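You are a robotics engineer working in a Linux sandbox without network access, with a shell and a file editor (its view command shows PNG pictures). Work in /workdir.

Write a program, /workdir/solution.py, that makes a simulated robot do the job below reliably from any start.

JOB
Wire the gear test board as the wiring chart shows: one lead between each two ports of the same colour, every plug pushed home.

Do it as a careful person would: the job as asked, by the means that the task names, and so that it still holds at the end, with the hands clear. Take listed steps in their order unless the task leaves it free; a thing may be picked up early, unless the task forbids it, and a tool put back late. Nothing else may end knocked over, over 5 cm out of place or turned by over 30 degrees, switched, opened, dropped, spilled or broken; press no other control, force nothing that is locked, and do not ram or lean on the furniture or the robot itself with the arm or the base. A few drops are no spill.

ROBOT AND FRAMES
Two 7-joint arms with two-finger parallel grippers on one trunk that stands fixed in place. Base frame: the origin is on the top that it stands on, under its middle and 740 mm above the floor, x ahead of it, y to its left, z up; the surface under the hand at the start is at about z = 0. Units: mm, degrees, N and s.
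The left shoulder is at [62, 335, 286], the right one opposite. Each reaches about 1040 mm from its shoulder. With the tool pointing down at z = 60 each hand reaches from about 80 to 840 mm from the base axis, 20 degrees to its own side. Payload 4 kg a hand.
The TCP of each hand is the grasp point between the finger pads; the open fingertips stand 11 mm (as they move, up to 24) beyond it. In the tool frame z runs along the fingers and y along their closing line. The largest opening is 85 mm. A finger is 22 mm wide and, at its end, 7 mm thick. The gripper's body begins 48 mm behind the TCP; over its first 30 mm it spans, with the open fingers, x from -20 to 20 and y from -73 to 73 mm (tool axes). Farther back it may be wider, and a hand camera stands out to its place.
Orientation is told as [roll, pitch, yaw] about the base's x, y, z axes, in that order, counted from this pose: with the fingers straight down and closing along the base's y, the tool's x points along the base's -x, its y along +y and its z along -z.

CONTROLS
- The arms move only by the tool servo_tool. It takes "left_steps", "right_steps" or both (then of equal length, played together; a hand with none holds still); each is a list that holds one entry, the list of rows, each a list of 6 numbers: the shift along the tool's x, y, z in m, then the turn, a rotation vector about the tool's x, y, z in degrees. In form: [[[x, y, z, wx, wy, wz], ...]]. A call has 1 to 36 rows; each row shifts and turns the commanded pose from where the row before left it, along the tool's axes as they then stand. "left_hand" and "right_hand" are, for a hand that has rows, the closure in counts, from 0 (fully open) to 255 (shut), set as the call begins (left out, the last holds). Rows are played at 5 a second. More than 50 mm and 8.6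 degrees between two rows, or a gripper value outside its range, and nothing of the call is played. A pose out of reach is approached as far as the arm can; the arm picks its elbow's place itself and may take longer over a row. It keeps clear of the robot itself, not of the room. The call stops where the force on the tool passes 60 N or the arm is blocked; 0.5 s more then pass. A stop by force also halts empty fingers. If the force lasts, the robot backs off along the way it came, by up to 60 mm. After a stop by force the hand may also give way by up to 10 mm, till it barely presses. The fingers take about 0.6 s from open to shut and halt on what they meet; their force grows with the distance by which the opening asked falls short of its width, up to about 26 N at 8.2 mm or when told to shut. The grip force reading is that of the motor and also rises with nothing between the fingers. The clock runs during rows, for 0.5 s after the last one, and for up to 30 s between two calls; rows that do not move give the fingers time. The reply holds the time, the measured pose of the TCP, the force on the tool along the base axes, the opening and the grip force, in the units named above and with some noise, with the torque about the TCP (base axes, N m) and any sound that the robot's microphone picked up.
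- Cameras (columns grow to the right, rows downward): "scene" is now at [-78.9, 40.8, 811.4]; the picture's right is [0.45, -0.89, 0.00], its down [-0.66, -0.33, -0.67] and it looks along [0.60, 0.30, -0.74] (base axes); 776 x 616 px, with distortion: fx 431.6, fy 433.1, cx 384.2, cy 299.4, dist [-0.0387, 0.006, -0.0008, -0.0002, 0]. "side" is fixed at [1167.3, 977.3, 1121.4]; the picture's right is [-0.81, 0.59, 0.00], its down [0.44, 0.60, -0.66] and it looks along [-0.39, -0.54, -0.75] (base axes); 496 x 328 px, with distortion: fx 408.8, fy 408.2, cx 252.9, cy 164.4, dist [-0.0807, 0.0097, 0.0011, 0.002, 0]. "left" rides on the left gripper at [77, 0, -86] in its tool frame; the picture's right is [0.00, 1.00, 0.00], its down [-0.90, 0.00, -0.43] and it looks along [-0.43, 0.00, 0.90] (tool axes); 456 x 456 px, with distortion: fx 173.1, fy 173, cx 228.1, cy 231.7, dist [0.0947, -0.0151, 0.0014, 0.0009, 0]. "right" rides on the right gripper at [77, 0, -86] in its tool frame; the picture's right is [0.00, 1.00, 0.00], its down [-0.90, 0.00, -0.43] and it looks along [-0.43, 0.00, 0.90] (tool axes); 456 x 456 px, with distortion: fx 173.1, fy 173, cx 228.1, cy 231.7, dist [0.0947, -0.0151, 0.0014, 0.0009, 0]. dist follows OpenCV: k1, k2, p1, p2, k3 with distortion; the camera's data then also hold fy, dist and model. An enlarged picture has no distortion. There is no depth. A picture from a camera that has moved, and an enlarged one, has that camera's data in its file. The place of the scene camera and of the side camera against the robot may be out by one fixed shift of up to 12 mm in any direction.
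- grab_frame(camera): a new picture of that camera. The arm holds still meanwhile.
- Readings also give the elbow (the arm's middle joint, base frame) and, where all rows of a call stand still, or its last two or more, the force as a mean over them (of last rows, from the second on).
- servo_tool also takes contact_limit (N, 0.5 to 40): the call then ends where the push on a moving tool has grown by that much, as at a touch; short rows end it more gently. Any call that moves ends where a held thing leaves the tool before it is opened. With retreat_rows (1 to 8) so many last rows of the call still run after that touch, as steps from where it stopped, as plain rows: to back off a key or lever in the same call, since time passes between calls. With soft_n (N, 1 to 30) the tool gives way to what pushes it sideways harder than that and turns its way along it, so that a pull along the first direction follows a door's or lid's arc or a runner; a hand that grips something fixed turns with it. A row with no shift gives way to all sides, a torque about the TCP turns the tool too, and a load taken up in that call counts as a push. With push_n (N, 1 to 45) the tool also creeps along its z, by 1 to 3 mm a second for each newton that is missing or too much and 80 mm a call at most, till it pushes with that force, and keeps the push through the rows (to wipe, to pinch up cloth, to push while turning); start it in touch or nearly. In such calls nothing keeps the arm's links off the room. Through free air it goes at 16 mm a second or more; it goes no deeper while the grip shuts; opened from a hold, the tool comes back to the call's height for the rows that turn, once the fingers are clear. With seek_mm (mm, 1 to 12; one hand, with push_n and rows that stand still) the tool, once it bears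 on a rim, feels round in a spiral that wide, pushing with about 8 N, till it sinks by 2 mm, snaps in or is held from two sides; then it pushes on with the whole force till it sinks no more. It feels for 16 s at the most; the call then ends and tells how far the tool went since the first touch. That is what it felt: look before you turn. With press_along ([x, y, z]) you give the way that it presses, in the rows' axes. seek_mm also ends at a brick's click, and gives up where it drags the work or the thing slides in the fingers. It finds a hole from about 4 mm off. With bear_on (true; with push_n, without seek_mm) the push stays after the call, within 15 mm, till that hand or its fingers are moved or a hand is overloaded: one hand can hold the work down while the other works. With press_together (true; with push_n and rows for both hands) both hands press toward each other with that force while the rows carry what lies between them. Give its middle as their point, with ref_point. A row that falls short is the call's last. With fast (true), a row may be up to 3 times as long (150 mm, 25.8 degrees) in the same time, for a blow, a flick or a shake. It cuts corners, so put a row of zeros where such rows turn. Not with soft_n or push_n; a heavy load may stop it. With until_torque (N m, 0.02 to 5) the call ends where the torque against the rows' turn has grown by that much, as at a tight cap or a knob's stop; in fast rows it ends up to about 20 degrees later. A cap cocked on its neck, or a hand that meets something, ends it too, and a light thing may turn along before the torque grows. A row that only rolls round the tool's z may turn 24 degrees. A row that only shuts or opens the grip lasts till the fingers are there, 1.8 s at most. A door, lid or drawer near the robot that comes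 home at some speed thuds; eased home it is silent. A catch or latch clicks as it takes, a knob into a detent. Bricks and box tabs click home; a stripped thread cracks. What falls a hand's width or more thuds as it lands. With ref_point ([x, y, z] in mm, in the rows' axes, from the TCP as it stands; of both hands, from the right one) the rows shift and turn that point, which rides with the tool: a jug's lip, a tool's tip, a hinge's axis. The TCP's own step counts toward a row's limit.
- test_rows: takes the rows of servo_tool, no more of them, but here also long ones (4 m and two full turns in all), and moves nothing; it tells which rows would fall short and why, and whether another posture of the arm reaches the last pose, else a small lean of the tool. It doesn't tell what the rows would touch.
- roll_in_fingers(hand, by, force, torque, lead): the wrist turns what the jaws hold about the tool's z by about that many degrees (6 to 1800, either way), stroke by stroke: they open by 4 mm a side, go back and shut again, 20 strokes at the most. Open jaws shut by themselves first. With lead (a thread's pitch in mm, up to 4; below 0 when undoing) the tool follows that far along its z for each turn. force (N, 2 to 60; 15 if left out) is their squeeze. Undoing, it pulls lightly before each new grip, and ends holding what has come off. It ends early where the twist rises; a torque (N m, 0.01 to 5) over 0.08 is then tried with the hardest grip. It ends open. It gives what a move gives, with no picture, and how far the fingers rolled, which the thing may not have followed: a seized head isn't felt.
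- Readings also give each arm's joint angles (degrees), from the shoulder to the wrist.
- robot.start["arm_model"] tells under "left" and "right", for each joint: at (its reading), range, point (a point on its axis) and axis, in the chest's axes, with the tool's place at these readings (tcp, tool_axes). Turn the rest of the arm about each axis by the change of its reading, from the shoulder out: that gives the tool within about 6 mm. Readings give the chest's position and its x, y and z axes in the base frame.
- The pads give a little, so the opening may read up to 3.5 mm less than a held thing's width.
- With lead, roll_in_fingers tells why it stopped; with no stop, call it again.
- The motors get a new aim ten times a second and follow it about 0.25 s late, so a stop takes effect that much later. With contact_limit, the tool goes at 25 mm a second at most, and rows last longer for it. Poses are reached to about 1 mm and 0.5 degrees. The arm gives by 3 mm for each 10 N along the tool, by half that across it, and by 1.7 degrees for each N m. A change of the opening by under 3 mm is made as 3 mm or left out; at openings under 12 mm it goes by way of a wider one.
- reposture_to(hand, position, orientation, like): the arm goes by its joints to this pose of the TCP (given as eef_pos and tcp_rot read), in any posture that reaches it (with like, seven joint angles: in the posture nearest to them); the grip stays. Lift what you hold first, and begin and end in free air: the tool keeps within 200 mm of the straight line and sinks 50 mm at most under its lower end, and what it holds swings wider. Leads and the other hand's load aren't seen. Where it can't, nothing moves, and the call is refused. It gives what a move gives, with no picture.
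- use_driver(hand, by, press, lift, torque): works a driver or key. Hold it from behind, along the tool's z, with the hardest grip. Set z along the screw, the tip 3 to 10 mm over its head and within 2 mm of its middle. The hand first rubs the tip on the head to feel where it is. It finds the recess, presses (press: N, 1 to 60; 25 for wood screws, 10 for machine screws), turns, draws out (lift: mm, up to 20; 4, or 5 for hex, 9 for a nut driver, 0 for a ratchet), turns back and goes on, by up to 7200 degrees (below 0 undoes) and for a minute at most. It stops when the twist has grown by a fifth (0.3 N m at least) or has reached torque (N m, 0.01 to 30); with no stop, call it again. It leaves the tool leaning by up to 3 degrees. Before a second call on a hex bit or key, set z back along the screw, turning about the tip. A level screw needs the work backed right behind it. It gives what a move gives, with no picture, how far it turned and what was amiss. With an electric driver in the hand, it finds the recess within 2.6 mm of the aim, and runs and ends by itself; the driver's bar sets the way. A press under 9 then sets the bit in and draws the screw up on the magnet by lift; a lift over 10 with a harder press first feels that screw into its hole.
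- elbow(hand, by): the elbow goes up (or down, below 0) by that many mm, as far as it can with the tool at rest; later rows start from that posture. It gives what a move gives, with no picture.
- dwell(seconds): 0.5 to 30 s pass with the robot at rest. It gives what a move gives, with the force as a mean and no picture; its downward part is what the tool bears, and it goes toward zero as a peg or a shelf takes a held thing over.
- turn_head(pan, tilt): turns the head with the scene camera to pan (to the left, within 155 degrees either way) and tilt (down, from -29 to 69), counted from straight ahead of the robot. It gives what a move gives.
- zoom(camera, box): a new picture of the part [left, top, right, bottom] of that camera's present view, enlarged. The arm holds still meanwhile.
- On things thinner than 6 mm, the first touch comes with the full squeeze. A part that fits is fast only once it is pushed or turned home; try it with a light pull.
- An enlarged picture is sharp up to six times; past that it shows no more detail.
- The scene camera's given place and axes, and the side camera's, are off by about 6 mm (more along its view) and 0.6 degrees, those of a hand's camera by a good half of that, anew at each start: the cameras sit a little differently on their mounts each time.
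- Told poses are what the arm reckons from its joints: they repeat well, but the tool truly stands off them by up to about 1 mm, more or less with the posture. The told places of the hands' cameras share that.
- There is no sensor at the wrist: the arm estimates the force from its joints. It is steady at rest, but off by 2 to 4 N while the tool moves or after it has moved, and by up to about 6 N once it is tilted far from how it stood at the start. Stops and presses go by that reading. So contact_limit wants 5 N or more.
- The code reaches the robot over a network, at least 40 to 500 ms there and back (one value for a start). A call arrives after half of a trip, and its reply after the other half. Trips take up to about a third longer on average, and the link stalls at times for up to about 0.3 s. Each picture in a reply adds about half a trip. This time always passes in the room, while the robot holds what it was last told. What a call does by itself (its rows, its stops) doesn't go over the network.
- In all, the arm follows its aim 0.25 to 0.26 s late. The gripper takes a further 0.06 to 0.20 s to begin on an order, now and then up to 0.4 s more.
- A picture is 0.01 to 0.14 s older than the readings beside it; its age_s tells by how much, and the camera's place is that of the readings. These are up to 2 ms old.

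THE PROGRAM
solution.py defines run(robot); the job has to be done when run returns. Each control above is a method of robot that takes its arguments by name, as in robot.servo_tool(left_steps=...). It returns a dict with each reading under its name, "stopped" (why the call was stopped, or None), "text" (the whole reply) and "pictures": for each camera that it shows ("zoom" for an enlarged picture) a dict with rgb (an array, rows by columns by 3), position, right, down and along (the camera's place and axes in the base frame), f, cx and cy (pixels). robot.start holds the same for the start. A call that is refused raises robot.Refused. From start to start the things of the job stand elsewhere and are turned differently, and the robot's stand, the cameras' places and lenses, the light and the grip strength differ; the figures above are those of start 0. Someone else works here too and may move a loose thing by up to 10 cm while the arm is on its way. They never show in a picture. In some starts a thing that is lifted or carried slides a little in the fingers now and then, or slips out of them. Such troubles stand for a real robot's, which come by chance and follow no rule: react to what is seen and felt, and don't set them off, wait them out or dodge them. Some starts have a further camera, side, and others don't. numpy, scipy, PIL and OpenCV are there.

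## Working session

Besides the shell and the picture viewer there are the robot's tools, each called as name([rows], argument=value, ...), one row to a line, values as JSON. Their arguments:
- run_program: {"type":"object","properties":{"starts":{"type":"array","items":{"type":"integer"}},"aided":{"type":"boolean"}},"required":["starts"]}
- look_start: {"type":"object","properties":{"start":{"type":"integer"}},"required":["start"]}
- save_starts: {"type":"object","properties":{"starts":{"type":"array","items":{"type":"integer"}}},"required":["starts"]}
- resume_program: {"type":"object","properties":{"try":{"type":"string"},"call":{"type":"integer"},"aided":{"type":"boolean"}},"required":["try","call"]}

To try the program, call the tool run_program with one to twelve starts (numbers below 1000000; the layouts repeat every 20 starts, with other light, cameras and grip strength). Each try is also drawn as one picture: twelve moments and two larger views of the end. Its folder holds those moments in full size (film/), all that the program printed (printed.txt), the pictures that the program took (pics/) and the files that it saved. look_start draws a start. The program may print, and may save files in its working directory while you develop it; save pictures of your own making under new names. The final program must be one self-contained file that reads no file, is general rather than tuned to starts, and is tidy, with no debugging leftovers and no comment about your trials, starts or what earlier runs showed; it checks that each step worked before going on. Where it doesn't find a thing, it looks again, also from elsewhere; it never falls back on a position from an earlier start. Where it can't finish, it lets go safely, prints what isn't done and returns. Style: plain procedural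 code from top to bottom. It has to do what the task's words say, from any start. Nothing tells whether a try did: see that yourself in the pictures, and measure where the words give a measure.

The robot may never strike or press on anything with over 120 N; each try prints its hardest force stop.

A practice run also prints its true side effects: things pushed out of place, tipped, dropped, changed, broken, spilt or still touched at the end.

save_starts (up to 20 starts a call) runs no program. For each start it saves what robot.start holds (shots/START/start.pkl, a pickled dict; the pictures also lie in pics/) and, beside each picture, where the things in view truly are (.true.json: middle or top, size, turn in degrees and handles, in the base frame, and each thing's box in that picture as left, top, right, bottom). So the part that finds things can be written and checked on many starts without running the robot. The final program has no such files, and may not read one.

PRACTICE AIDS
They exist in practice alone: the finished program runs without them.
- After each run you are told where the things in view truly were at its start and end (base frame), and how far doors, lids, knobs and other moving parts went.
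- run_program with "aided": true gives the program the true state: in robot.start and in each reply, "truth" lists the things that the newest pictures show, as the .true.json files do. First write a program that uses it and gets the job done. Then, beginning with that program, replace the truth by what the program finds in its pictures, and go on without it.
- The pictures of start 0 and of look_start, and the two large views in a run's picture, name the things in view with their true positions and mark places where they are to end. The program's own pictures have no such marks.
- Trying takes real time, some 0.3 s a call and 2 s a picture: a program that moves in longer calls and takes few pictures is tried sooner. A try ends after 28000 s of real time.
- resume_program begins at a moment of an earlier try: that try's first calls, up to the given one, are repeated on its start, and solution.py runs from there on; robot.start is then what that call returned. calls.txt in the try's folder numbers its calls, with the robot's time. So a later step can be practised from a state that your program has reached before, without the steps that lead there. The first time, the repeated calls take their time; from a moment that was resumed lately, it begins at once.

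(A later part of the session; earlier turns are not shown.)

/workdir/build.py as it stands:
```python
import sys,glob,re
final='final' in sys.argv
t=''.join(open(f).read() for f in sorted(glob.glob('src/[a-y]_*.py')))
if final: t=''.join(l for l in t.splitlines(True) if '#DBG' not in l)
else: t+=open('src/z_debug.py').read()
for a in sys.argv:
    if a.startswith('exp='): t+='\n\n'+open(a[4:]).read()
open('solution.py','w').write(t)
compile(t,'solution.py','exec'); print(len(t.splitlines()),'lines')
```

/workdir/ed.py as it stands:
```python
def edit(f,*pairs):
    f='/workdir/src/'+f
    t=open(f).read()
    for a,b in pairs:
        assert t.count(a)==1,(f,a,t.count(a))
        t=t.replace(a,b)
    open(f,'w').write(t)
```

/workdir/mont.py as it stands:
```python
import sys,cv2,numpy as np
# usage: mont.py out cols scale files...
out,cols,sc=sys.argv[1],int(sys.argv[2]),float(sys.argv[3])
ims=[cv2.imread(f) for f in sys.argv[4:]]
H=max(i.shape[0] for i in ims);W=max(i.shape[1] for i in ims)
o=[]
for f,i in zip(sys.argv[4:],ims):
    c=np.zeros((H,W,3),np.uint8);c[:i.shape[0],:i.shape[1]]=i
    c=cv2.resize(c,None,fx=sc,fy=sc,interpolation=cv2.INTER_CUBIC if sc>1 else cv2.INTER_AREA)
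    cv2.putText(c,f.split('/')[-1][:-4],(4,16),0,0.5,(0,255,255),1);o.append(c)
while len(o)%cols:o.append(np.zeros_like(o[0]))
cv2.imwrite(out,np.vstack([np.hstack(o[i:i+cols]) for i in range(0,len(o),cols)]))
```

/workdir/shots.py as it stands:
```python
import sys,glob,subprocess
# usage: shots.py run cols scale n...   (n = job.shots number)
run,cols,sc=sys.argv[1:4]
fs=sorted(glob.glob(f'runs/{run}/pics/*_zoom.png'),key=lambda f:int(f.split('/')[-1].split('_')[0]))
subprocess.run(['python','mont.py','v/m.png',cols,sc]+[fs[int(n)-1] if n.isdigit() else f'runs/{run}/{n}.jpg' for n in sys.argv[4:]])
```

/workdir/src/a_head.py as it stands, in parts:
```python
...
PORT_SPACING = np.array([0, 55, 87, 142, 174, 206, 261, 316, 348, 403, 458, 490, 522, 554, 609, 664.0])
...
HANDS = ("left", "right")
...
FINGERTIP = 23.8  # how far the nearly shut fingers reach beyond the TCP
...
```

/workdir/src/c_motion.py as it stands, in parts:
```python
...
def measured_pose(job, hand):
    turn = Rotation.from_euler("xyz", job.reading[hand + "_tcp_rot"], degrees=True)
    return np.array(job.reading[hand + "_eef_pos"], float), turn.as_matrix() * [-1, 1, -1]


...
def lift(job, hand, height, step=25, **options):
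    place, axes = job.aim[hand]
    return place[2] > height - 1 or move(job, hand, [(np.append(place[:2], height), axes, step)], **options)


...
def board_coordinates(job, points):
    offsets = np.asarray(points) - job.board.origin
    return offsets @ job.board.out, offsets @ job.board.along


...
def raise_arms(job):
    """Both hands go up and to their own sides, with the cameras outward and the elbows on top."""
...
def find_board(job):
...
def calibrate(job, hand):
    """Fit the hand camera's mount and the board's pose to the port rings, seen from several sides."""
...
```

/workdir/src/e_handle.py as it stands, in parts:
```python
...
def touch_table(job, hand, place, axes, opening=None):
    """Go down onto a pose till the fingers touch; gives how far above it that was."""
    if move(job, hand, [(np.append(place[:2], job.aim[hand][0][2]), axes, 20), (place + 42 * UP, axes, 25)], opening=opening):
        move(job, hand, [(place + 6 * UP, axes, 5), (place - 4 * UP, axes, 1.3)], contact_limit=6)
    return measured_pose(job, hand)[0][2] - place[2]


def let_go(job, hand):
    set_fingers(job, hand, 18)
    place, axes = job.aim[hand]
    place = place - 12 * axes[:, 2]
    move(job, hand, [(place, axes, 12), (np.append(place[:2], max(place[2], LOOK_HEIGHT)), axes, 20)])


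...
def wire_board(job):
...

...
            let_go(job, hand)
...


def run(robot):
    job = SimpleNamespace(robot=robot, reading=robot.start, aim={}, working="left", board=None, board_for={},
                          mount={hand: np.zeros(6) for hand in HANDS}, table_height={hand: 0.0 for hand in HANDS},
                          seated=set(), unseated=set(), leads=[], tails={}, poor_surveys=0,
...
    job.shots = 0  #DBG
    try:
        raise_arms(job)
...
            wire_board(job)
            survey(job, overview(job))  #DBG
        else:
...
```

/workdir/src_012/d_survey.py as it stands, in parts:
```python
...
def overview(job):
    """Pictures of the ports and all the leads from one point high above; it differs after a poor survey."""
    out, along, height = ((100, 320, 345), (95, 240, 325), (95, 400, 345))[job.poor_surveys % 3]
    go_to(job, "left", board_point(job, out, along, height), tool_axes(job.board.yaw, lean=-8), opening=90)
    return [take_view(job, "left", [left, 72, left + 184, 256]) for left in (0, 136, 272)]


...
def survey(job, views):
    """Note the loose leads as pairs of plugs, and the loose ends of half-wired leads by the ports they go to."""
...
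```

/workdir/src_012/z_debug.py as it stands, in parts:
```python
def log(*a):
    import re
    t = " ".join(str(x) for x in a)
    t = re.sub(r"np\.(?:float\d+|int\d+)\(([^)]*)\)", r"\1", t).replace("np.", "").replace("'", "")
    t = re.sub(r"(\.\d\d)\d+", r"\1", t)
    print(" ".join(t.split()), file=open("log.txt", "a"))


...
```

```bash
cd /workdir && python - <<'E'
from ed import edit
t=open('src/e_handle.py').read()
a=t.index('def run(robot):')
t=t[:a]+'''def stand_clear(job):
    """Lay down what a hand still holds, and take both hands up from the work."""
    for hand in job.aim:
        place, axes = job.aim[hand] = measured_pose(job, hand)
        if job.board and job.reading[hand + "_opening"] < 14:
            if board_coordinates(job, place)[0] > 40:
                touch_table(job, hand, np.append(place[:2], FINGERTIP), axes)
            let_go(job, hand)
        lift(job, hand, 250)


def run(robot):
    job = SimpleNamespace(robot=robot, reading=robot.start, aim={}, working="left", board=None, board_for={},
                          mount={hand: np.zeros(6) for hand in HANDS}, table_height={hand: 0.0 for hand in HANDS},
                          seated=set(), unseated=set(), leads=[], tails={}, poor_surveys=0,
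                          snaps=0, tries=Counter(), presses=Counter(), setbacks=[], bad_grips=[], bad_spots=[])
    job.shots = 0  #DBG
    try:
        raise_arms(job)
        if find_board(job) and all(calibrate(job, hand) for hand in HANDS):
            wire_board(job)
            survey(job, overview(job))  #DBG
        else:
            print("The board's ports were not found.")
    except robot.Refused as refusal:
        print("The robot refused a move:", refusal)
    stand_clear(job)
    print("setbacks", len(job.setbacks), "put downs", len(job.bad_spots), "presses", sum(job.presses.values()))  #DBG
    open_ports = [port + 1 for port in range(len(PORT_SPACING)) if port not in job.seated]
    print(f"Not done: no plug is home in ports {open_ports}." if open_ports else "All leads are wired and pushed home.")
'''
open('src/e_handle.py','w').write(t)
E
python build.py
```

```text
1239 lines
```

run_program(starts=[25,26,27,29,30,31,32,33,34,35])

```text
start 25: the program ran to its end; ended at 802 s after 493 calls; force stops 0; side effects: none; picture: runs/015_start25/film.png
truly, at the start (base frame, mm): gear lead middle [747.0, 25.0, 4.0]; white plug middle [664.0, -26.0, 5.0], turned 113.0 degrees; white plug middle [657.0, 9.0, 5.0], turned 108.0 degrees; gear lead middle [751.0, 78.0, 3.0]; white plug middle [666.0, 53.0, 5.0], turned 93.0 degrees; white plug middle [651.0, 87.0, 6.0], turned 95.0 degrees; gear lead middle [758.0, 193.0, 2.0]; white plug middle [678.0, 143.0, 6.0], turned 110.0 degrees; white plug middle [665.0, 179.0, 6.0], turned 110.0 degrees; gear lead middle [763.0, 255.0, 2.0]; white plug middle [671.0, 234.0, 6.0], turned 91.0 degrees; white plug middle [670.0, 272.0, 6.0], turned 91.0 degrees; gear lead middle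 [670.0, 291.0, 2.0]; white plug middle [596.0, 231.0, 6.0], turned 92.0 degrees; white plug middle [595.0, 269.0, 6.0], turned 92.0 degrees; gear lead middle [692.0, 441.0, 2.0]
truly, at the end (base frame, mm): gear lead middle [652.0, 16.0, 16.0]; white plug middle [564.0, -27.0, 30.0], turned 90.0 degrees; white plug middle [563.0, 28.0, 30.0], turned 90.0 degrees; gear lead middle [653.0, 78.0, 16.0]; white plug middle [563.0, 60.0, 30.0], turned 90.0 degrees; white plug middle [563.0, 115.0, 30.0], turned 90.0 degrees; gear lead middle [654.0, 192.0, 16.0]; white plug middle [565.0, 147.0, 30.0], turned 90.0 degrees; white plug middle [563.0, 234.0, 30.0], turned 90.0 degrees; gear lead middle [652.0, 233.0, 15.0]; white plug middle [563.0, 179.0, 30.0], turned 90.0 degrees; white plug middle [563.0, 289.0, 30.0], turned 90.0 degrees; gear lead middle [643.0, 404.0, 18.0]; white plug middle [563.0, 321.0, 30.0], turned 90.0 degrees; white plug middle [563.0, 463.0, 30.0], turned 90.0 degrees; gear lead middle [654.0, 403.0, 15.0]
setbacks 0 put downs 2 presses 0
All leads are wired and pushed home.

start 26: the program ran to its end; ended at 757 s after 536 calls; force stops 0; side effects: none; picture: runs/015_start26/film.png
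truly, at the start (base frame, mm): gear lead middle [700.0, -68.0, 2.0]; white plug middle [635.0, -136.0, 6.0], turned 124.0 degrees; white plug middle [613.0, -104.0, 6.0], turned 124.0 degrees; gear lead middle [808.0, -19.0, 2.0]; white plug middle [718.0, -45.0, 6.0], turned 94.0 degrees; white plug middle [715.0, -6.0, 6.0], turned 93.0 degrees; gear lead middle [714.0, 36.0, 2.0]; white plug middle [620.0, 51.0, 6.0], turned 70.0 degrees; white plug middle [634.0, 86.0, 6.0], turned 70.0 degrees; gear lead middle [761.0, 149.0, 2.0]; white plug middle [667.0, 146.0, 6.0], turned 80.0 degrees; white plug middle [674.0, 184.0, 6.0], turned 80.0 degrees; gear lead middle [701.0, 232.0, 2.0]; white plug middle [607.0, 238.0, 6.0], turned 74.0 degrees; white plug middle [617.0, 275.0, 6.0], turned 74.0 degrees; gear lead middle [797.0, 313.0, 2.0]
truly, at the end (base frame, mm): gear lead middle [654.0, -99.0, 15.0]; white plug middle [563.0, -127.0, 30.0], turned 90.0 degrees; white plug middle [563.0, -72.0, 30.0], turned 90.0 degrees; gear lead middle [654.0, -7.0, 16.0]; white plug middle [564.0, -40.0, 30.0], turned 90.0 degrees; white plug middle [563.0, 15.0, 30.0], turned 90.0 degrees; gear lead middle [646.0, 72.0, 26.0]; white plug middle [563.0, 47.0, 30.0], turned 90.0 degrees; white plug middle [564.0, 133.0, 30.0], turned 89.0 degrees; gear lead middle [652.0, 136.0, 15.0]; white plug middle [563.0, 79.0, 30.0], turned 90.0 degrees; white plug middle [564.0, 189.0, 30.0], turned 90.0 degrees; gear lead middle [648.0, 289.0, 18.0]; white plug middle [563.0, 221.0, 30.0], turned 90.0 degrees; white plug middle [563.0, 363.0, 30.0], turned 90.0 degrees; gear lead middle [654.0, 303.0, 13.0]
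setbacks 1 put downs 4 presses 0
All leads are wired and pushed home.

start 27: the program ran to its end; ended at 780 s after 496 calls; force stops 0; side effects: none; picture: runs/015_start27/film.png
truly, at the start (base frame, mm): gear lead middle [714.0, -146.0, 2.0]; white plug middle [623.0, -120.0, 6.0], turned 63.0 degrees; white plug middle [641.0, -87.0, 6.0], turned 63.0 degrees; gear lead middle [702.0, 4.0, 2.0]; white plug middle [611.0, -20.0, 6.0], turned 93.0 degrees; white plug middle [609.0, 18.0, 6.0], turned 93.0 degrees; gear lead middle [738.0, 100.0, 2.0]; white plug middle [647.0, 76.0, 6.0], turned 93.0 degrees; white plug middle [644.0, 114.0, 6.0], turned 93.0 degrees; gear lead middle [719.0, 171.0, 2.0]; white plug middle [626.0, 154.0, 6.0], turned 89.0 degrees; white plug middle [627.0, 192.0, 6.0], turned 89.0 degrees; gear lead middle [727.0, 248.0, 2.0]; white plug middle [634.0, 234.0, 6.0], turned 87.0 degrees; white plug middle [636.0, 272.0, 6.0], turned 87.0 degrees; gear lead middle [785.0, 386.0, 3.0]
truly, at the end (base frame, mm): gear lead middle [654.0, -101.0, 16.0]; white plug middle [563.0, -127.0, 30.0], turned 90.0 degrees; white plug middle [563.0, -72.0, 30.0], turned 90.0 degrees; gear lead middle [655.0, -13.0, 16.0]; white plug middle [564.0, -40.0, 30.0], turned 90.0 degrees; white plug middle [563.0, 15.0, 30.0], turned 90.0 degrees; gear lead middle [653.0, 88.0, 15.0]; white plug middle [563.0, 47.0, 30.0], turned 90.0 degrees; white plug middle [563.0, 134.0, 30.0], turned 90.0 degrees; gear lead middle [652.0, 135.0, 17.0]; white plug middle [563.0, 79.0, 30.0], turned 90.0 degrees; white plug middle [563.0, 189.0, 30.0], turned 90.0 degrees; gear lead middle [648.0, 290.0, 16.0]; white plug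 middle [563.0, 221.0, 30.0], turned 90.0 degrees; white plug middle [563.0, 363.0, 30.0], turned 90.0 degrees; gear lead middle [650.0, 323.0, 23.0]
setbacks 1 put downs 1 presses 0
All leads are wired and pushed home.

start 29: the program ran to its end; ended at 684 s after 502 calls; force stops 0; side effects: none; picture: runs/015_start29/film.png
truly, at the start (base frame, mm): gear lead middle [760.0, -128.0, 2.0]; white plug middle [667.0, -137.0, 6.0], turned 84.0 degrees; white plug middle [671.0, -99.0, 6.0], turned 84.0 degrees; gear lead middle [713.0, 6.0, 2.0]; white plug middle [637.0, -35.0, 6.0], turned 123.0 degrees; white plug middle [617.0, -3.0, 6.0], turned 123.0 degrees; gear lead middle [775.0, 48.0, 2.0]; white plug middle [682.0, 34.0, 6.0], turned 87.0 degrees; white plug middle [684.0, 72.0, 6.0], turned 87.0 degrees; gear lead middle [739.0, 143.0, 2.0]; white plug middle [649.0, 118.0, 6.0], turned 94.0 degrees; white plug middle [646.0, 156.0, 6.0], turned 94.0 degrees; gear lead middle [695.0, 217.0, 2.0]; white plug middle [602.0, 206.0, 6.0], turned 85.0 degrees; white plug middle [605.0, 244.0, 6.0], turned 85.0 degrees; gear lead middle [754.0, 336.0, 3.0]
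truly, at the end (base frame, mm): gear lead middle [654.0, -98.0, 15.0]; white plug middle [564.0, -127.0, 30.0], turned 90.0 degrees; white plug middle [563.0, -72.0, 30.0], turned 90.0 degrees; gear lead middle [650.0, -36.0, 18.0]; white plug middle [563.0, -40.0, 30.0], turned 90.0 degrees; white plug middle [564.0, 15.0, 30.0], turned 90.0 degrees; gear lead middle [645.0, 116.0, 25.0]; white plug middle [563.0, 79.0, 30.0], turned 90.0 degrees; white plug middle [563.0, 189.0, 30.0], turned 90.0 degrees; gear lead middle [653.0, 97.0, 16.0]; white plug middle [563.0, 47.0, 30.0], turned 91.0 degrees; white plug middle [563.0, 134.0, 30.0], turned 90.0 degrees; gear lead middle [649.0, 288.0, 17.0]; white plug middle [563.0, 221.0, 30.0], turned 90.0 degrees; white plug middle [564.0, 363.0, 30.0], turned 89.0 degrees; gear lead middle [650.0, 290.0, 21.0]
setbacks 1 put downs 2 presses 0
All leads are wired and pushed home.

start 30: the program ran to its end; ended at 706 s after 484 calls; force stops 0; side effects: none; picture: runs/015_start30/film.png
truly, at the start (base frame, mm): gear lead middle [750.0, -8.0, 2.0]; white plug middle [656.0, -9.0, 6.0], turned 79.0 degrees; white plug middle [663.0, 28.0, 6.0], turned 79.0 degrees; gear lead middle [815.0, 70.0, 2.0]; white plug middle [722.0, 90.0, 6.0], turned 66.0 degrees; white plug middle [738.0, 125.0, 6.0], turned 67.0 degrees; gear lead middle [716.0, 121.0, 2.0]; white plug middle [622.0, 126.0, 6.0], turned 75.0 degrees; white plug middle [632.0, 163.0, 6.0], turned 75.0 degrees; gear lead middle [716.0, 259.0, 2.0]; white plug middle [637.0, 208.0, 6.0], turned 111.0 degrees; white plug middle [623.0, 244.0, 6.0], turned 111.0 degrees; gear lead middle [737.0, 325.0, 2.0]; white plug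 middle [646.0, 302.0, 6.0], turned 93.0 degrees; white plug middle [644.0, 340.0, 6.0], turned 93.0 degrees; gear lead middle [770.0, 406.0, 2.0]
truly, at the end (base frame, mm): gear lead middle [655.0, -1.0, 16.0]; white plug middle [563.0, -27.0, 30.0], turned 90.0 degrees; white plug middle [564.0, 28.0, 30.0], turned 90.0 degrees; gear lead middle [653.0, 80.0, 16.0]; white plug middle [563.0, 60.0, 30.0], turned 90.0 degrees; white plug middle [563.0, 115.0, 30.0], turned 90.0 degrees; gear lead middle [650.0, 220.0, 17.0]; white plug middle [563.0, 179.0, 30.0], turned 90.0 degrees; white plug middle [564.0, 289.0, 30.0], turned 89.0 degrees; gear lead middle [652.0, 199.0, 16.0]; white plug middle [563.0, 147.0, 30.0], turned 90.0 degrees; white plug middle [563.0, 234.0, 30.0], turned 90.0 degrees; gear lead middle [648.0, 393.0, 15.0]; white plug middle [563.0, 321.0, 30.0], turned 90.0 degrees; white plug middle [563.0, 463.0, 30.0], turned 90.0 degrees; gear lead middle [654.0, 402.0, 16.0]
setbacks 0 put downs 1 presses 0
All leads are wired and pushed home.

start 31: the program ran to its end; ended at 827 s after 497 calls; force stops 0; side effects: none; picture: runs/015_start31/film.png
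truly, at the start (base frame, mm): gear lead middle [796.0, -56.0, 1.0]; white plug middle [713.0, -99.0, 5.0], turned 105.0 degrees; white plug middle [703.0, -62.0, 5.0], turned 105.0 degrees; gear lead middle [697.0, -39.0, 2.0]; white plug middle [602.0, -43.0, 6.0], turned 56.0 degrees; white plug middle [624.0, -12.0, 6.0], turned 56.0 degrees; gear lead middle [638.0, 33.0, 2.0]; white plug middle [544.0, 46.0, 6.0], turned 70.0 degrees; white plug middle [557.0, 82.0, 6.0], turned 70.0 degrees; gear lead middle [656.0, 120.0, 2.0]; white plug middle [568.0, 154.0, 6.0], turned 58.0 degrees; white plug middle [589.0, 186.0, 6.0], turned 58.0 degrees; gear lead middle [658.0, 283.0, 2.0]; white plug middle [576.0, 238.0, 6.0], turned 107.0 degrees; white plug middle [565.0, 274.0, 6.0], turned 107.0 degrees; gear lead middle [650.0, 328.0, 6.0]
truly, at the end (base frame, mm): gear lead middle [604.0, -101.0, 16.0]; white plug middle [513.0, -127.0, 30.0], turned 90.0 degrees; white plug middle [513.0, -72.0, 30.0], turned 90.0 degrees; gear lead middle [594.0, 19.0, 19.0]; white plug middle [513.0, -40.0, 30.0], turned 90.0 degrees; white plug middle [513.0, 15.0, 30.0], turned 90.0 degrees; gear lead middle [601.0, 90.0, 12.0]; white plug middle [513.0, 47.0, 30.0], turned 90.0 degrees; white plug middle [513.0, 134.0, 29.0], turned 90.0 degrees; gear lead middle [602.0, 135.0, 16.0]; white plug middle [513.0, 79.0, 30.0], turned 90.0 degrees; white plug middle [513.0, 189.0, 30.0], turned 90.0 degrees; gear lead middle [598.0, 291.0, 15.0]; white plug middle [513.0, 221.0, 30.0], turned 90.0 degrees; white plug middle [513.0, 363.0, 30.0], turned 90.0 degrees; gear lead middle [603.0, 439.0, 15.0]
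setbacks 0 put downs 1 presses 0
All leads are wired and pushed home.

start 32: the program ran to its end; ended at 688 s after 483 calls; force stops 0; side effects: none; picture: runs/015_start32/film.png
truly, at the start (base frame, mm): gear lead middle [768.0, -11.0, 2.0]; white plug middle [682.0, -59.0, 5.0], turned 110.0 degrees; white plug middle [678.0, -23.0, 6.0], turned 106.0 degrees; gear lead middle [751.0, 43.0, 3.0]; white plug middle [659.0, 40.0, 5.0], turned 80.0 degrees; white plug middle [661.0, 79.0, 6.0], turned 79.0 degrees; gear lead middle [658.0, 25.0, 3.0]; white plug middle [566.0, 42.0, 6.0], turned 67.0 degrees; white plug middle [581.0, 77.0, 6.0], turned 67.0 degrees; gear lead middle [667.0, 154.0, 2.0]; white plug middle [573.0, 146.0, 6.0], turned 83.0 degrees; white plug middle [577.0, 184.0, 6.0], turned 83.0 degrees; gear lead middle [683.0, 257.0, 2.0]; white plug middle [591.0, 237.0, 6.0], turned 91.0 degrees; white plug middle [590.0, 275.0, 6.0], turned 91.0 degrees; gear lead middle [677.0, 332.0, 2.0]
truly, at the end (base frame, mm): gear lead middle [604.0, -40.0, 16.0]; white plug middle [514.0, -77.0, 30.0], turned 90.0 degrees; white plug middle [513.0, -22.0, 30.0], turned 90.0 degrees; gear lead middle [602.0, 22.0, 17.0]; white plug middle [514.0, 10.0, 30.0], turned 90.0 degrees; white plug middle [513.0, 65.0, 30.0], turned 90.0 degrees; gear lead middle [603.0, 143.0, 16.0]; white plug middle [513.0, 97.0, 30.0], turned 90.0 degrees; white plug middle [513.0, 184.0, 30.0], turned 90.0 degrees; gear lead middle [602.0, 183.0, 16.0]; white plug middle [513.0, 129.0, 30.0], turned 90.0 degrees; white plug middle [513.0, 239.0, 30.0], turned 90.0 degrees; gear lead middle [598.0, 343.0, 15.0]; white plug middle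 [513.0, 271.0, 30.0], turned 90.0 degrees; white plug middle [513.0, 413.0, 30.0], turned 90.0 degrees; gear lead middle [604.0, 352.0, 16.0]
setbacks 0 put downs 0 presses 0
All leads are wired and pushed home.

start 33: the program ran to its end; ended at 843 s after 535 calls; force stops 0; side effects: none; picture: runs/015_start33/film.png
truly, at the start (base frame, mm): gear lead middle [804.0, -139.0, 2.0]; white plug middle [711.0, -125.0, 6.0], turned 70.0 degrees; white plug middle [724.0, -89.0, 6.0], turned 70.0 degrees; gear lead middle [743.0, -1.0, 3.0]; white plug middle [649.0, -15.0, 5.0], turned 87.0 degrees; white plug middle [652.0, 24.0, 6.0], turned 86.0 degrees; gear lead middle [700.0, 41.0, 2.0]; white plug middle [609.0, 68.0, 6.0], turned 61.0 degrees; white plug middle [628.0, 102.0, 6.0], turned 61.0 degrees; gear lead middle [783.0, 138.0, 2.0]; white plug middle [689.0, 127.0, 6.0], turned 85.0 degrees; white plug middle [692.0, 165.0, 6.0], turned 85.0 degrees; gear lead middle [729.0, 282.0, 2.0]; white plug middle [645.0, 238.0, 6.0], turned 107.0 degrees; white plug middle [636.0, 275.0, 6.0], turned 101.0 degrees; gear lead middle [737.0, 344.0, 2.0]
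truly, at the end (base frame, mm): gear lead middle [654.0, -102.0, 16.0]; white plug middle [563.0, -127.0, 30.0], turned 90.0 degrees; white plug middle [563.0, -72.0, 30.0], turned 90.0 degrees; gear lead middle [655.0, -14.0, 16.0]; white plug middle [563.0, -40.0, 30.0], turned 90.0 degrees; white plug middle [565.0, 15.0, 30.0], turned 90.0 degrees; gear lead middle [653.0, 91.0, 15.0]; white plug middle [563.0, 47.0, 30.0], turned 90.0 degrees; white plug middle [563.0, 134.0, 30.0], turned 90.0 degrees; gear lead middle [652.0, 133.0, 16.0]; white plug middle [564.0, 79.0, 30.0], turned 90.0 degrees; white plug middle [564.0, 189.0, 30.0], turned 90.0 degrees; gear lead middle [649.0, 290.0, 23.0]; white plug middle [563.0, 221.0, 30.0], turned 90.0 degrees; white plug middle [563.0, 363.0, 30.0], turned 90.0 degrees; gear lead middle [651.0, 323.0, 20.0]
setbacks 3 put downs 4 presses 0
All leads are wired and pushed home.

start 34: the program ran to its end; ended at 848 s after 581 calls; force stops 0; side effects: none; picture: runs/015_start34/film.png
truly, at the start (base frame, mm): gear lead middle [699.0, -148.0, 2.0]; white plug middle [605.0, -148.0, 6.0], turned 78.0 degrees; white plug middle [613.0, -111.0, 6.0], turned 78.0 degrees; gear lead middle [650.0, -11.0, 2.0]; white plug middle [556.0, -18.0, 6.0], turned 83.0 degrees; white plug middle [561.0, 20.0, 6.0], turned 83.0 degrees; gear lead middle [699.0, 75.0, 2.0]; white plug middle [605.0, 63.0, 6.0], turned 85.0 degrees; white plug middle [608.0, 101.0, 6.0], turned 85.0 degrees; gear lead middle [646.0, 154.0, 2.0]; white plug middle [553.0, 139.0, 6.0], turned 88.0 degrees; white plug middle [555.0, 177.0, 6.0], turned 88.0 degrees; gear lead middle [677.0, 226.0, 2.0]; white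 plug middle [582.0, 222.0, 6.0], turned 81.0 degrees; white plug middle [589.0, 260.0, 6.0], turned 81.0 degrees; gear lead middle [688.0, 335.0, 2.0]
truly, at the end (base frame, mm): gear lead middle [604.0, -98.0, 15.0]; white plug middle [513.0, -127.0, 30.0], turned 90.0 degrees; white plug middle [513.0, -72.0, 30.0], turned 90.0 degrees; gear lead middle [604.0, -14.0, 16.0]; white plug middle [513.0, -40.0, 30.0], turned 90.0 degrees; white plug middle [513.0, 15.0, 30.0], turned 90.0 degrees; gear lead middle [539.0, 75.0, 35.0]; white plug middle [513.0, 47.0, 30.0], turned 90.0 degrees; white plug middle [514.0, 133.0, 30.0], turned 88.0 degrees; gear lead middle [603.0, 135.0, 17.0]; white plug middle [516.0, 80.0, 31.0], turned 92.0 degrees; white plug middle [513.0, 189.0, 30.0], turned 90.0 degrees; gear lead middle [598.0, 289.0, 15.0]; white plug middle [513.0, 221.0, 30.0], turned 90.0 degrees; white plug middle [514.0, 363.0, 30.0], turned 90.0 degrees; gear lead middle [604.0, 303.0, 15.0]
setbacks 1 put downs 2 presses 1
All leads are wired and pushed home.

start 35: the program ran to its end; ended at 890 s after 557 calls; force stops 0; side effects: none; picture: runs/015_start35/film.png
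truly, at the start (base frame, mm): gear lead middle [836.0, -64.0, 2.0]; white plug middle [756.0, -113.0, 6.0], turned 109.0 degrees; white plug middle [743.0, -77.0, 6.0], turned 109.0 degrees; gear lead middle [776.0, -20.0, 2.0]; white plug middle [682.0, -30.0, 6.0], turned 87.0 degrees; white plug middle [686.0, 7.0, 6.0], turned 84.0 degrees; gear lead middle [684.0, -67.0, 10.0]; white plug middle [605.0, -32.0, 5.0], turned -107.0 degrees; white plug middle [615.0, -3.0, 6.0], turned -138.0 degrees; gear lead middle [724.0, 193.0, 4.0]; white plug middle [645.0, 137.0, 5.0], turned 116.0 degrees; white plug middle [634.0, 174.0, 5.0], turned 113.0 degrees; gear lead middle [727.0, 250.0, 3.0]; white plug middle [637.0, 242.0, 5.0], turned 83.0 degrees; white plug middle [634.0, 280.0, 6.0], turned 83.0 degrees; gear lead middle [752.0, 377.0, 2.0]
truly, at the end (base frame, mm): gear lead middle [653.0, -108.0, 16.0]; white plug middle [563.0, -127.0, 30.0], turned 90.0 degrees; white plug middle [563.0, -72.0, 30.0], turned 90.0 degrees; gear lead middle [654.0, 90.0, 16.0]; white plug middle [564.0, 47.0, 30.0], turned 90.0 degrees; white plug middle [563.0, 134.0, 30.0], turned 90.0 degrees; gear lead middle [649.0, -9.0, 19.0]; white plug middle [563.0, -40.0, 30.0], turned -90.0 degrees; white plug middle [563.0, 15.0, 30.0], turned -90.0 degrees; gear lead middle [638.0, 155.0, 23.0]; white plug middle [563.0, 79.0, 30.0], turned 90.0 degrees; white plug middle [563.0, 189.0, 30.0], turned 90.0 degrees; gear lead middle [612.0, 252.0, 26.0]; white plug middle [563.0, 276.0, 30.0], turned 89.0 degrees; white plug middle [563.0, 331.0, 30.0], turned 90.0 degrees; gear lead middle [648.0, 296.0, 16.0]
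setbacks 2 put downs 5 presses 0
All leads are wired and pushed home.
```

```bash
cd /workdir && cat > port.py <<'E'
import sys,re
run,port=sys.argv[1],int(sys.argv[2]); on=False
for l in open(f'runs/{run}/log.txt'):
    if l.startswith('wire'): on=int(l.split()[1])==port
    if l.startswith('check'): on=int(l.split()[1])==port
    if l.startswith('SURVEY'):
        g=dict(re.findall(r'\((\d+), (None|-?[\d.]+)\)',l[l.index('gaps'):])); on=False
        if str(port) in g: print('[gap',g[str(port)],end='] ')
    elif on and not l.startswith('    '): print(l.rstrip()[:420])
print()
E
python port.py 015_start25 4; python port.py 015_start33 3; python port.py 015_start34 5; python port.py 015_start34 6
```

```text
wire 4 [673. 140. 6.] 57 [left, 0, 0, 0, True_, -0.50]
close 49 [([-0.2, -0.5], 2, 1.5)]
take c0.0 st5 op21 direct touch 0.1 floor 0.1 width 10.8
shot 50 []
held dip -0.2 nose -0.4 aside 0.7 [0.24 0.14]
hole [-0.2 -0.3] 1.11
push home [ 0. -0.2] 12.7:0(-0.1,-0.3) 11.5:0(0.4,-0.0) 9.8:0(-0.3,0.7) 8.3:2(0.5,-0.0) 7.2:3(0.3,0.3) 6.8:7(0.3,0.4) 5.1:8(-0.4,0.3) 4.4:9(0.2,0.1) 3.7:13(-0.1,0.2) 0.6:13(-0.3,-0.1)S
[gap 1.9] [gap 1.4] [gap 1.7] [gap 1.7] [gap 1.7] [gap 1.4] [gap 1.7] [gap 1.4] [gap 1.2] 
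wire 3 [649. 28. 6.] -39 [left, 0, 0, 0, True_, -0.28]
close 30 [([0.3, 0.2], 1, 1.49)]
take c1.0 st5 op21 direct beside touch 3.4 floor 0.0 width 10.9
shot 31 []
held dip 0.2 nose -0.9 aside 0.8 [0.19 0.16]
hole [-0.2 0.1] 0.98
push home [ 0. -0.1] 11.8:0(-0.3,0.1) 10.3:0(-0.3,-0.5) 8.3:1(-0.1,-0.5) 8.1:2(-0.0,-0.5) 7.0:4(-0.0,-0.4) 5.7:6(0.1,0.2) 4.7:9(0.1,0.3) 4.3:12(0.4,0.2) 3.5:14(0.2,0.1) 0.8:15(0.3,0.2)S
[gap 1.2] [gap 1.2] [gap 1.2] [gap 1.5] [gap 1.0] [gap 1.2] [gap 1.5] [gap 1.2] [gap 1.2] [gap 1.5] [gap 1.5] [gap 1.2] [gap 1.5] [gap 1.2] [gap 1.5] [gap 1.2] 
wire 5 [554. 140. 6.] -2 [left, 0, 0, 0, True_, -0.92]
close 71 [([1.8, 39.0], 0, 1.49), ([0.4, 1.0], 0, 1.46)]
take c3.0 st5 op21 direct beside touch -0.5 floor -0.5 width 10.9
shot 72 []
held dip -0.9 nose -1.6 aside 0.7 [0.2 0.11]
hole [ 0.5 -0.4] 0.92
push short [-2.1 1.2] 12.8:0(0.2,0.1) 10.2:0(0.5,-0.3) 8.4:1(0.1,0.3) 7.5:3(0.4,0.0) 6.4:7(0.6,0.2) 6.0:9(0.5,0.3) 4.7:11(0.3,-0.5) 4.3:14(0.3,-0.2) 3.3:16(0.5,0.1) 2.9:19(0.4,0.0) 1.5:19(0.0,-0.1) 1.2:23(0.0,0.1) 0.7:26(0.5,0.4) 0.6:28(0.6,0.5) 0.5:28(0.7,0.5) 0.6:28(0.5,0.4) -0.7:28(0.5,-0.5) -2.2:29(0.4,-1.6) -2.3:29(0.3,-1.7) -2.3:30(0.3,-1.7) -2.4:30(0.3,-1.6) -2.6:29(0.3,-1.4) -3.8:29(0.2,-0.3) -4.3:30(0.3,0.2)
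check 5 77 0.78
behind, width 7.3
push short [3. 0.6] 3.9:4(0.3,0.3) 3.9:8(-0.1,0.4) 4.1:11(-0.2,0.5) 4.2:14(-0.2,0.5) 4.1:18(-0.5,0.7) 4.1:21(-1.1,0.8) 4.1:24(-1.5,0.7) 4.0:27(-1.6,0.9) 4.0:30(-1.6,0.9) 4.0:29(-1.3,0.0) 3.5:31(-0.8,-1.7) 3.5:31(-0.7,-2.6) 3.3:34(-0.9,-2.7) 2.9:33(-2.0,-2.7) 3.0:35(-2.8,-1.4) 2.7:36(-3.0,-0.4) 2.4:36(-2.9,0.6) 2.3:37(-2.8,0.7) 2.1:37(-2.8,0.8) 1.9:37(-2.8,0.8) 1.9:38(-2.8,0.9) 1.8:37(-2.7,0.9)
check 5 78 0.51
[gap 1.5] [gap 1.7] [gap 1.9] [gap 1.7] [gap 1.7] [gap 1.7] 
wire 6 [599. 113. 6.] -37 [left, 0, 0, 0, True_, -0.53]
close 66 [([0.4, -0.2], -3, 1.48)]
take c0.0 st5 op21 direct touch -0.5 floor -0.5 width 10.9
shot 67 []
held dip -1.6 nose -1.2 aside 1.2 [0.15 0.12]
hole [ 0.2 -0.4] 1.07
push home [ 0. -0.5] 11.6:0(0.2,-0.5) 10.8:0(-0.0,0.0) 8.3:0(0.1,-0.5) 7.5:2(-0.0,-0.1) 7.2:4(0.2,0.0) 6.2:6(0.3,0.3) 5.4:8(-0.2,0.4) 4.6:11(-0.0,0.3) 4.2:14(0.2,0.3) 3.5:18(0.1,0.4) -0.8:15(0.2,0.0)S
[gap -0.0] [gap 0.2] [gap 0.2] [gap 0.2] [gap 0.2] [gap 0.5] [gap 0.5] 
```

```bash
cd /workdir && for s in 25 26 27 29 30 31 32 33 34 35; do echo -n "$s: "; grep "^push" runs/015_start$s/log.txt | awk '{printf "%s ", ($2=="home"?"":$2) $NF}' | sed 's/([^)]*)//g'; echo; grep SURVEY runs/015_start$s/log.txt | tail -1 | sed 's/.*gaps//; s/([0-9]*, //g; s/),//g'; done
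```

```text
25: -0.6:14 0.7:13 -0.5:14S -1.1:16S -1.2:15 -1.1:16 -0.5:20S 0.6:13S -0.4:13S -0.4:18S -0.2:13 0.0:13S -1.1:13 0.1:16S -1.0:16 -1.3:15 
 [0.4 -0.1 -0.1 0.2 1.2 -0.1 0.2 -0.1 -0.1 -0.1 -0.1 0.2 0.2 0.2 0.2 1.7)]
26: -0.6:17S -0.7:16 -0.6:15 -0.4:14S 0.0:17S 0.1:13S -0.0:16S -1.1:20S -1.1:13 -0.3:13 -1.5:16 -0.6:16S 0.7:19S -0.6:15S -0.4:18S -0.8:13S 
 [0.9 0.7 1.4 0.9 0.7 0.7 0.9 1.2 0.4 1.4 0.2 0.2 0.2 0.2 0.4 0.2)]
27: -0.5:17S -0.7:16S 0.4:14S -0.6:15 -1.4:18S -0.5:14 -0.3:13 -0.5:13 -0.5:17S -0.8:16S -0.1:14 -0.4:16 -0.7:13S -0.7:14 -0.8:15 -0.4:17S 
 [-0.1 -0.1 1.2 -0.1 0.2 -0.1 -0.1 0.2 0.2 0.4 0.2 0.2 0.2 0.2 0.2 0.2)]
29: -0.5:17 1.5:20S -0.0:16 0.5:17 1.1:21S 0.5:13S 0.3:16S 1.4:13S 0.1:16 0.2:16 0.3:15 0.1:15S -0.3:14 0.7:15S 0.8:17S 0.5:16S 
 [0.5 -0.3 -0.3 0.2 -0.3 -0.3 -0.5 -0.3 -0.3 -0.0 -0.0 0.5 -0.0 -0.0 0.5 0.2)]
30: -0.2:16 0.5:16S 0.1:19S -0.9:16 -0.2:20S -0.0:15S 0.3:20S -0.2:16 0.1:16S 0.7:14S 0.5:15S 0.2:18S -0.7:24S -0.6:21S 0.1:16S -0.3:20S 
 [-0.3 0.2 -0.5 -0.3 -0.5 -0.3 -0.3 -0.0 -0.5 -0.5 -0.3 -0.8 -0.8 -0.3 -0.5 -0.3)]
31: -0.2:15S -0.8:20S -0.1:14 -0.3:15S -0.2:14S -0.5:18S -0.6:18S 0.4:18S -0.0:17S -0.1:16 -1.0:14 -0.9:14 -0.3:17S -0.4:14 -0.6:13S 0.0:15 
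 [1.2 1.2 1.2 0.9 0.9 0.9 1.7 0.9 0.9 0.7 0.7 0.7 0.7 1.7 0.9 0.4)]
32: 0.3:20S -0.7:20S -0.0:18S -0.0:16 1.1:17S -0.2:15 -0.5:17 0.3:16 0.7:17S 0.4:16S -0.3:16S 0.1:14 -0.1:14S -0.9:14S 0.3:15S -0.1:14 
 [1.2 0.2 0.7 -0.1 -0.1 -0.1 -0.1 -0.3 -0.3 -0.1 -0.3 -0.3 -0.1 -0.1 0.4 -0.1)]
33: 0.2:16S -0.1:14S -0.6:14 0.8:15S -0.8:17 -0.4:17S 0.2:16S 0.3:13S -0.4:15 -0.1:14S -0.6:16 -0.2:15 -0.6:16 -0.2:16S 0.9:16S 0.4:17S 
 [0.2 -0.0 -0.0 1.2 0.2 0.5 -0.0 0.2 -0.0 0.2 0.2 -0.0 0.2 -0.3 -0.0 -0.0)]
34: -0.1:13S -1.3:17S -0.9:15S -1.5:19S -1.1:17 -1.1:21S -0.2:14S -1.3:16 -1.3:16S -0.8:15S short-4.5:30 short1.8:37 -0.9:19S -0.9:19S -0.4:16S -1.5:15 -0.3:14S 
 [0.5 0.2 0.2 -0.0 0.2 1.7 0.5 -0.0 -0.0 -0.0 -0.3 0.5 1.2 -0.0 0.2 -0.0)]
35: -0.8:19S -0.1:15 -0.2:15 1.5:20S 1.1:14 0.4:13S 1.0:15S 0.2:13 -0.1:16 -0.7:19S -0.7:18S 0.1:18S 0.2:20S 0.2:18S 0.1:14 -0.3:13 
 [1.1 0.9 0.9 0.6 1.4 0.6 0.6 0.6 0.4 0.6 0.4 0.4 0.4 0.2 0.2 0.2)]
```

```bash
cd /workdir && python shots.py 015_start34 3 0.5 72 77 78 && grep "^calib" runs/015_start34/log.txt | sed 's/\[[0-9, ]*\]//' ; python lg.py 015_start34 | cut -c1-170; ls runs/015_start34/s*.jpg | tail -1
```

```text
calib left 26  [ -0.23 0.08 0.18 3.48 -2.81 1.48 501.3 -126.5 30.02 0.18] rms 0.13
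calib right 18  [ -0.2 0.17 -0.28 1.46 0.94 -1.13 498.99 -125.65 29.99 -0.09] rms 0.09
calib left 26  [ -0.23 0.08 0.18 3.48 -2.81 1.48 501.3 -126.5 30.02 0.18] rms 0.13
calib right 18  [ -0.2 0.17 -0.28 1.46 0.94 -1.13 498.99 -125.65 29.99 -0.09] rms 0.09
SURVEY 4 shot 29 t 178.9 plugs 13 seated 3 minlike 1.32 leads [(6,7,-4),(2,3,-4),(8,11,-4),(9,12,-4),(4,5,-3),(0,1,-3)] tails [(15,10,[6.0,40.0])] 
wire 15 [664. 521. 6.] -81 [left, 0, 0, 0, True_, -0.02]
close 30 [([0.4, 1.1], 1, 1.49)]
take c0.0 st5 op21 direct touch -0.7 floor -0.7 width 10.9
shot 31 []
held dip -1.3 nose -2.7 aside 0.4 [0.17 0.09]
put down [639. 538. 6.] 0
wire 15 [639. 538. 6.] 0 [left, 0, 0, 0, True_, -0.18]
close 32 [([-3.5, 1.4], -40, 1.5)]
SURVEY 12 shot 70 t 535.6 plugs 6 seated 10 minlike 1.37 leads [(3,5,-4),(2,4,-3),(0,1,-3)] tails [] 
wire 5 [554. 140. 6.] -2 [left, 0, 0, 0, True_, -0.92]
close 71 [([1.8, 39.0], 0, 1.49), ([0.4, 1.0], 0, 1.46)]
take c3.0 st5 op21 direct beside touch -0.5 floor -0.5 width 10.9
shot 72 []
held dip -0.9 nose -1.6 aside 0.7 [0.2 0.11]
push short [-2.1 1.2] 12.8:0(0.2,0.1) 10.2:0(0.5,-0.3) 8.4:1(0.1,0.3) 7.5:3(0.4,0.0) 6.4:7(0.6,0.2) 6.0:9(0.5,0.3) 4.7:11(0.3,-0.5) 4.3:14(0.3,-0.2) 3.3:16(0.5,0.1) 2.9:1
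check 4 76 -0.20
check 5 77 0.78
behind, width 7.3
push short [3. 0.6] 3.9:4(0.3,0.3) 3.9:8(-0.1,0.4) 4.1:11(-0.2,0.5) 4.2:14(-0.2,0.5) 4.1:18(-0.5,0.7) 4.1:21(-1.1,0.8) 4.1:24(-1.5,0.7) 4.0:27(-1.6,0.9) 4.0:30(-1.6,0.9) 
check 5 78 0.51
SURVEY 17 shot 101 t 779.5 plugs 1 seated 15 minlike 1.38 leads [] tails [(11,0,[6.0,40.0])] 
wire 11 [581. 270. 6.] -23 [left, 0, 0, 0, True_, -0.82]
close 102 [([0.2, 0.2], 2, 1.5)]
take c1.5 st7 op16 direct beside touch 2.6 floor -0.5 width 10.9
shot 103 []
held dip -0.9 nose -2.9 aside 0.6 [0.15 0.1 ]
put down [600. 364. 6.] 0
wire 11 [600. 364. 6.] 0 [left, 0, 0, 0, True_, -0.70]
close 104 [([-1.9, -0.7], -23, 1.49)]
take c0.0 st5 op21 direct touch -0.4 floor -0.4 width 10.9
shot 105 []
held dip -0.9 nose -1.8 aside 0.4 [0.19 0.11]
push home -0.3:14(0.2,-0.2)S
SURVEY 18 shot 111 t 847.5 plugs 0 seated 16 minlike 9 leads [] tails [] 
runs/015_start34/s18.jpg
```

View /workdir/v/m.png

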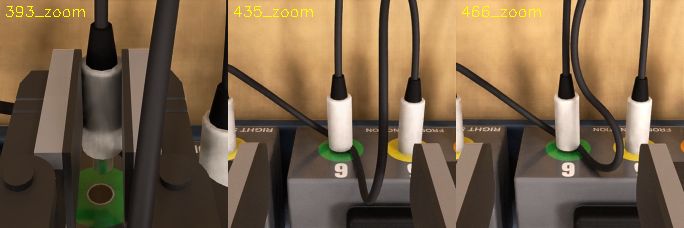

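```bash
cd /workdir && python - <<'E'
import cv2,numpy as np
ims=[cv2.imread(f'runs/015_start34/s{n:02d}.jpg')[:300,100:560] for n in (10,11,12,13,14,18)]
cv2.imwrite('v/m.png',np.vstack([np.hstack(ims[:3]),np.hstack(ims[3:])]))
E
python lg.py 015_start34 10 13 | cut -c1-150
```

```text
SURVEY 10 shot 60 t 451.1 plugs 8 seated 8 minlike 1.39 leads [(6,7,-4),(1,4,-4),(0,3,-4),(2,5,-4)] tails [] 
wire 4 [605. 64. 6.] -4 [right, 0, 0, 0, True_, -0.59]
close 61 [([-1.0, 0.2], 2, 1.48), ([2.3, 38.4], 0, 1.5)]
take c0.0 st5 op21 direct touch -0.8 floor -0.8 width 10.9
shot 62 []
held dip -0.9 nose -1.0 aside 0.3 [0.21 0.15]
push home -1.3:16(-0.9,-0.1)S
SURVEY 11 shot 65 t 499.3 plugs 7 seated 9 minlike 1.39 leads [(3,6,-4),(4,5,-4),(0,2,-3)] tails [(6,1,[4.0,40.0])] 
wire 6 [599. 113. 6.] -37 [left, 0, 0, 0, True_, -0.53]
close 66 [([0.4, -0.2], -3, 1.48)]
take c0.0 st5 op21 direct touch -0.5 floor -0.5 width 10.9
shot 67 []
held dip -1.6 nose -1.2 aside 1.2 [0.15 0.12]
push home -0.8:15(0.2,0.0)S
SURVEY 12 shot 70 t 535.6 plugs 6 seated 10 minlike 1.37 leads [(3,5,-4),(2,4,-3),(0,1,-3)] tails [] 
wire 5 [554. 140. 6.] -2 [left, 0, 0, 0, True_, -0.92]
close 71 [([1.8, 39.0], 0, 1.49), ([0.4, 1.0], 0, 1.46)]
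take c3.0 st5 op21 direct beside touch -0.5 floor -0.5 width 10.9
shot 72 []
held dip -0.9 nose -1.6 aside 0.7 [0.2 0.11]
push short [-2.1 1.2] 12.8:0(0.2,0.1) 10.2:0(0.5,-0.3) 8.4:1(0.1,0.3) 7.5:3(0.4,0.0) 6.4:7(0.6,0.2) 6.0:9(0.5,0.3) 4.7:11(0.3,-0.5) 4.3:14(0.3,-0.2) 3
check 4 76 -0.20
check 5 77 0.78
behind, width 7.3
push short [3. 0.6] 3.9:4(0.3,0.3) 3.9:8(-0.1,0.4) 4.1:11(-0.2,0.5) 4.2:14(-0.2,0.5) 4.1:18(-0.5,0.7) 4.1:21(-1.1,0.8) 4.1:24(-1.5,0.7) 4.0:27(-1.6,0.
check 5 78 0.51
SURVEY 13 shot 81 t 635.8 plugs 5 seated 11 minlike 1.39 leads [(0,1,-4),(2,3,-4)] tails [(7,4,[3.0,40.0])] 
wire 7 [553. 177. 6.] -24 [left, 0, 0, 0, True_, -0.96]
close 82 [([29.0, 46.8], 16, 1.5), ([0.2, -0.5], -3, 1.48)]
take c0.0 st5 op21 direct touch -0.5 floor -0.5 width 10.9
shot 83 []
held dip -0.9 nose -1.5 aside 0.9 [0.16 0.12]
push home -0.9:19(-0.0,0.1)S
```

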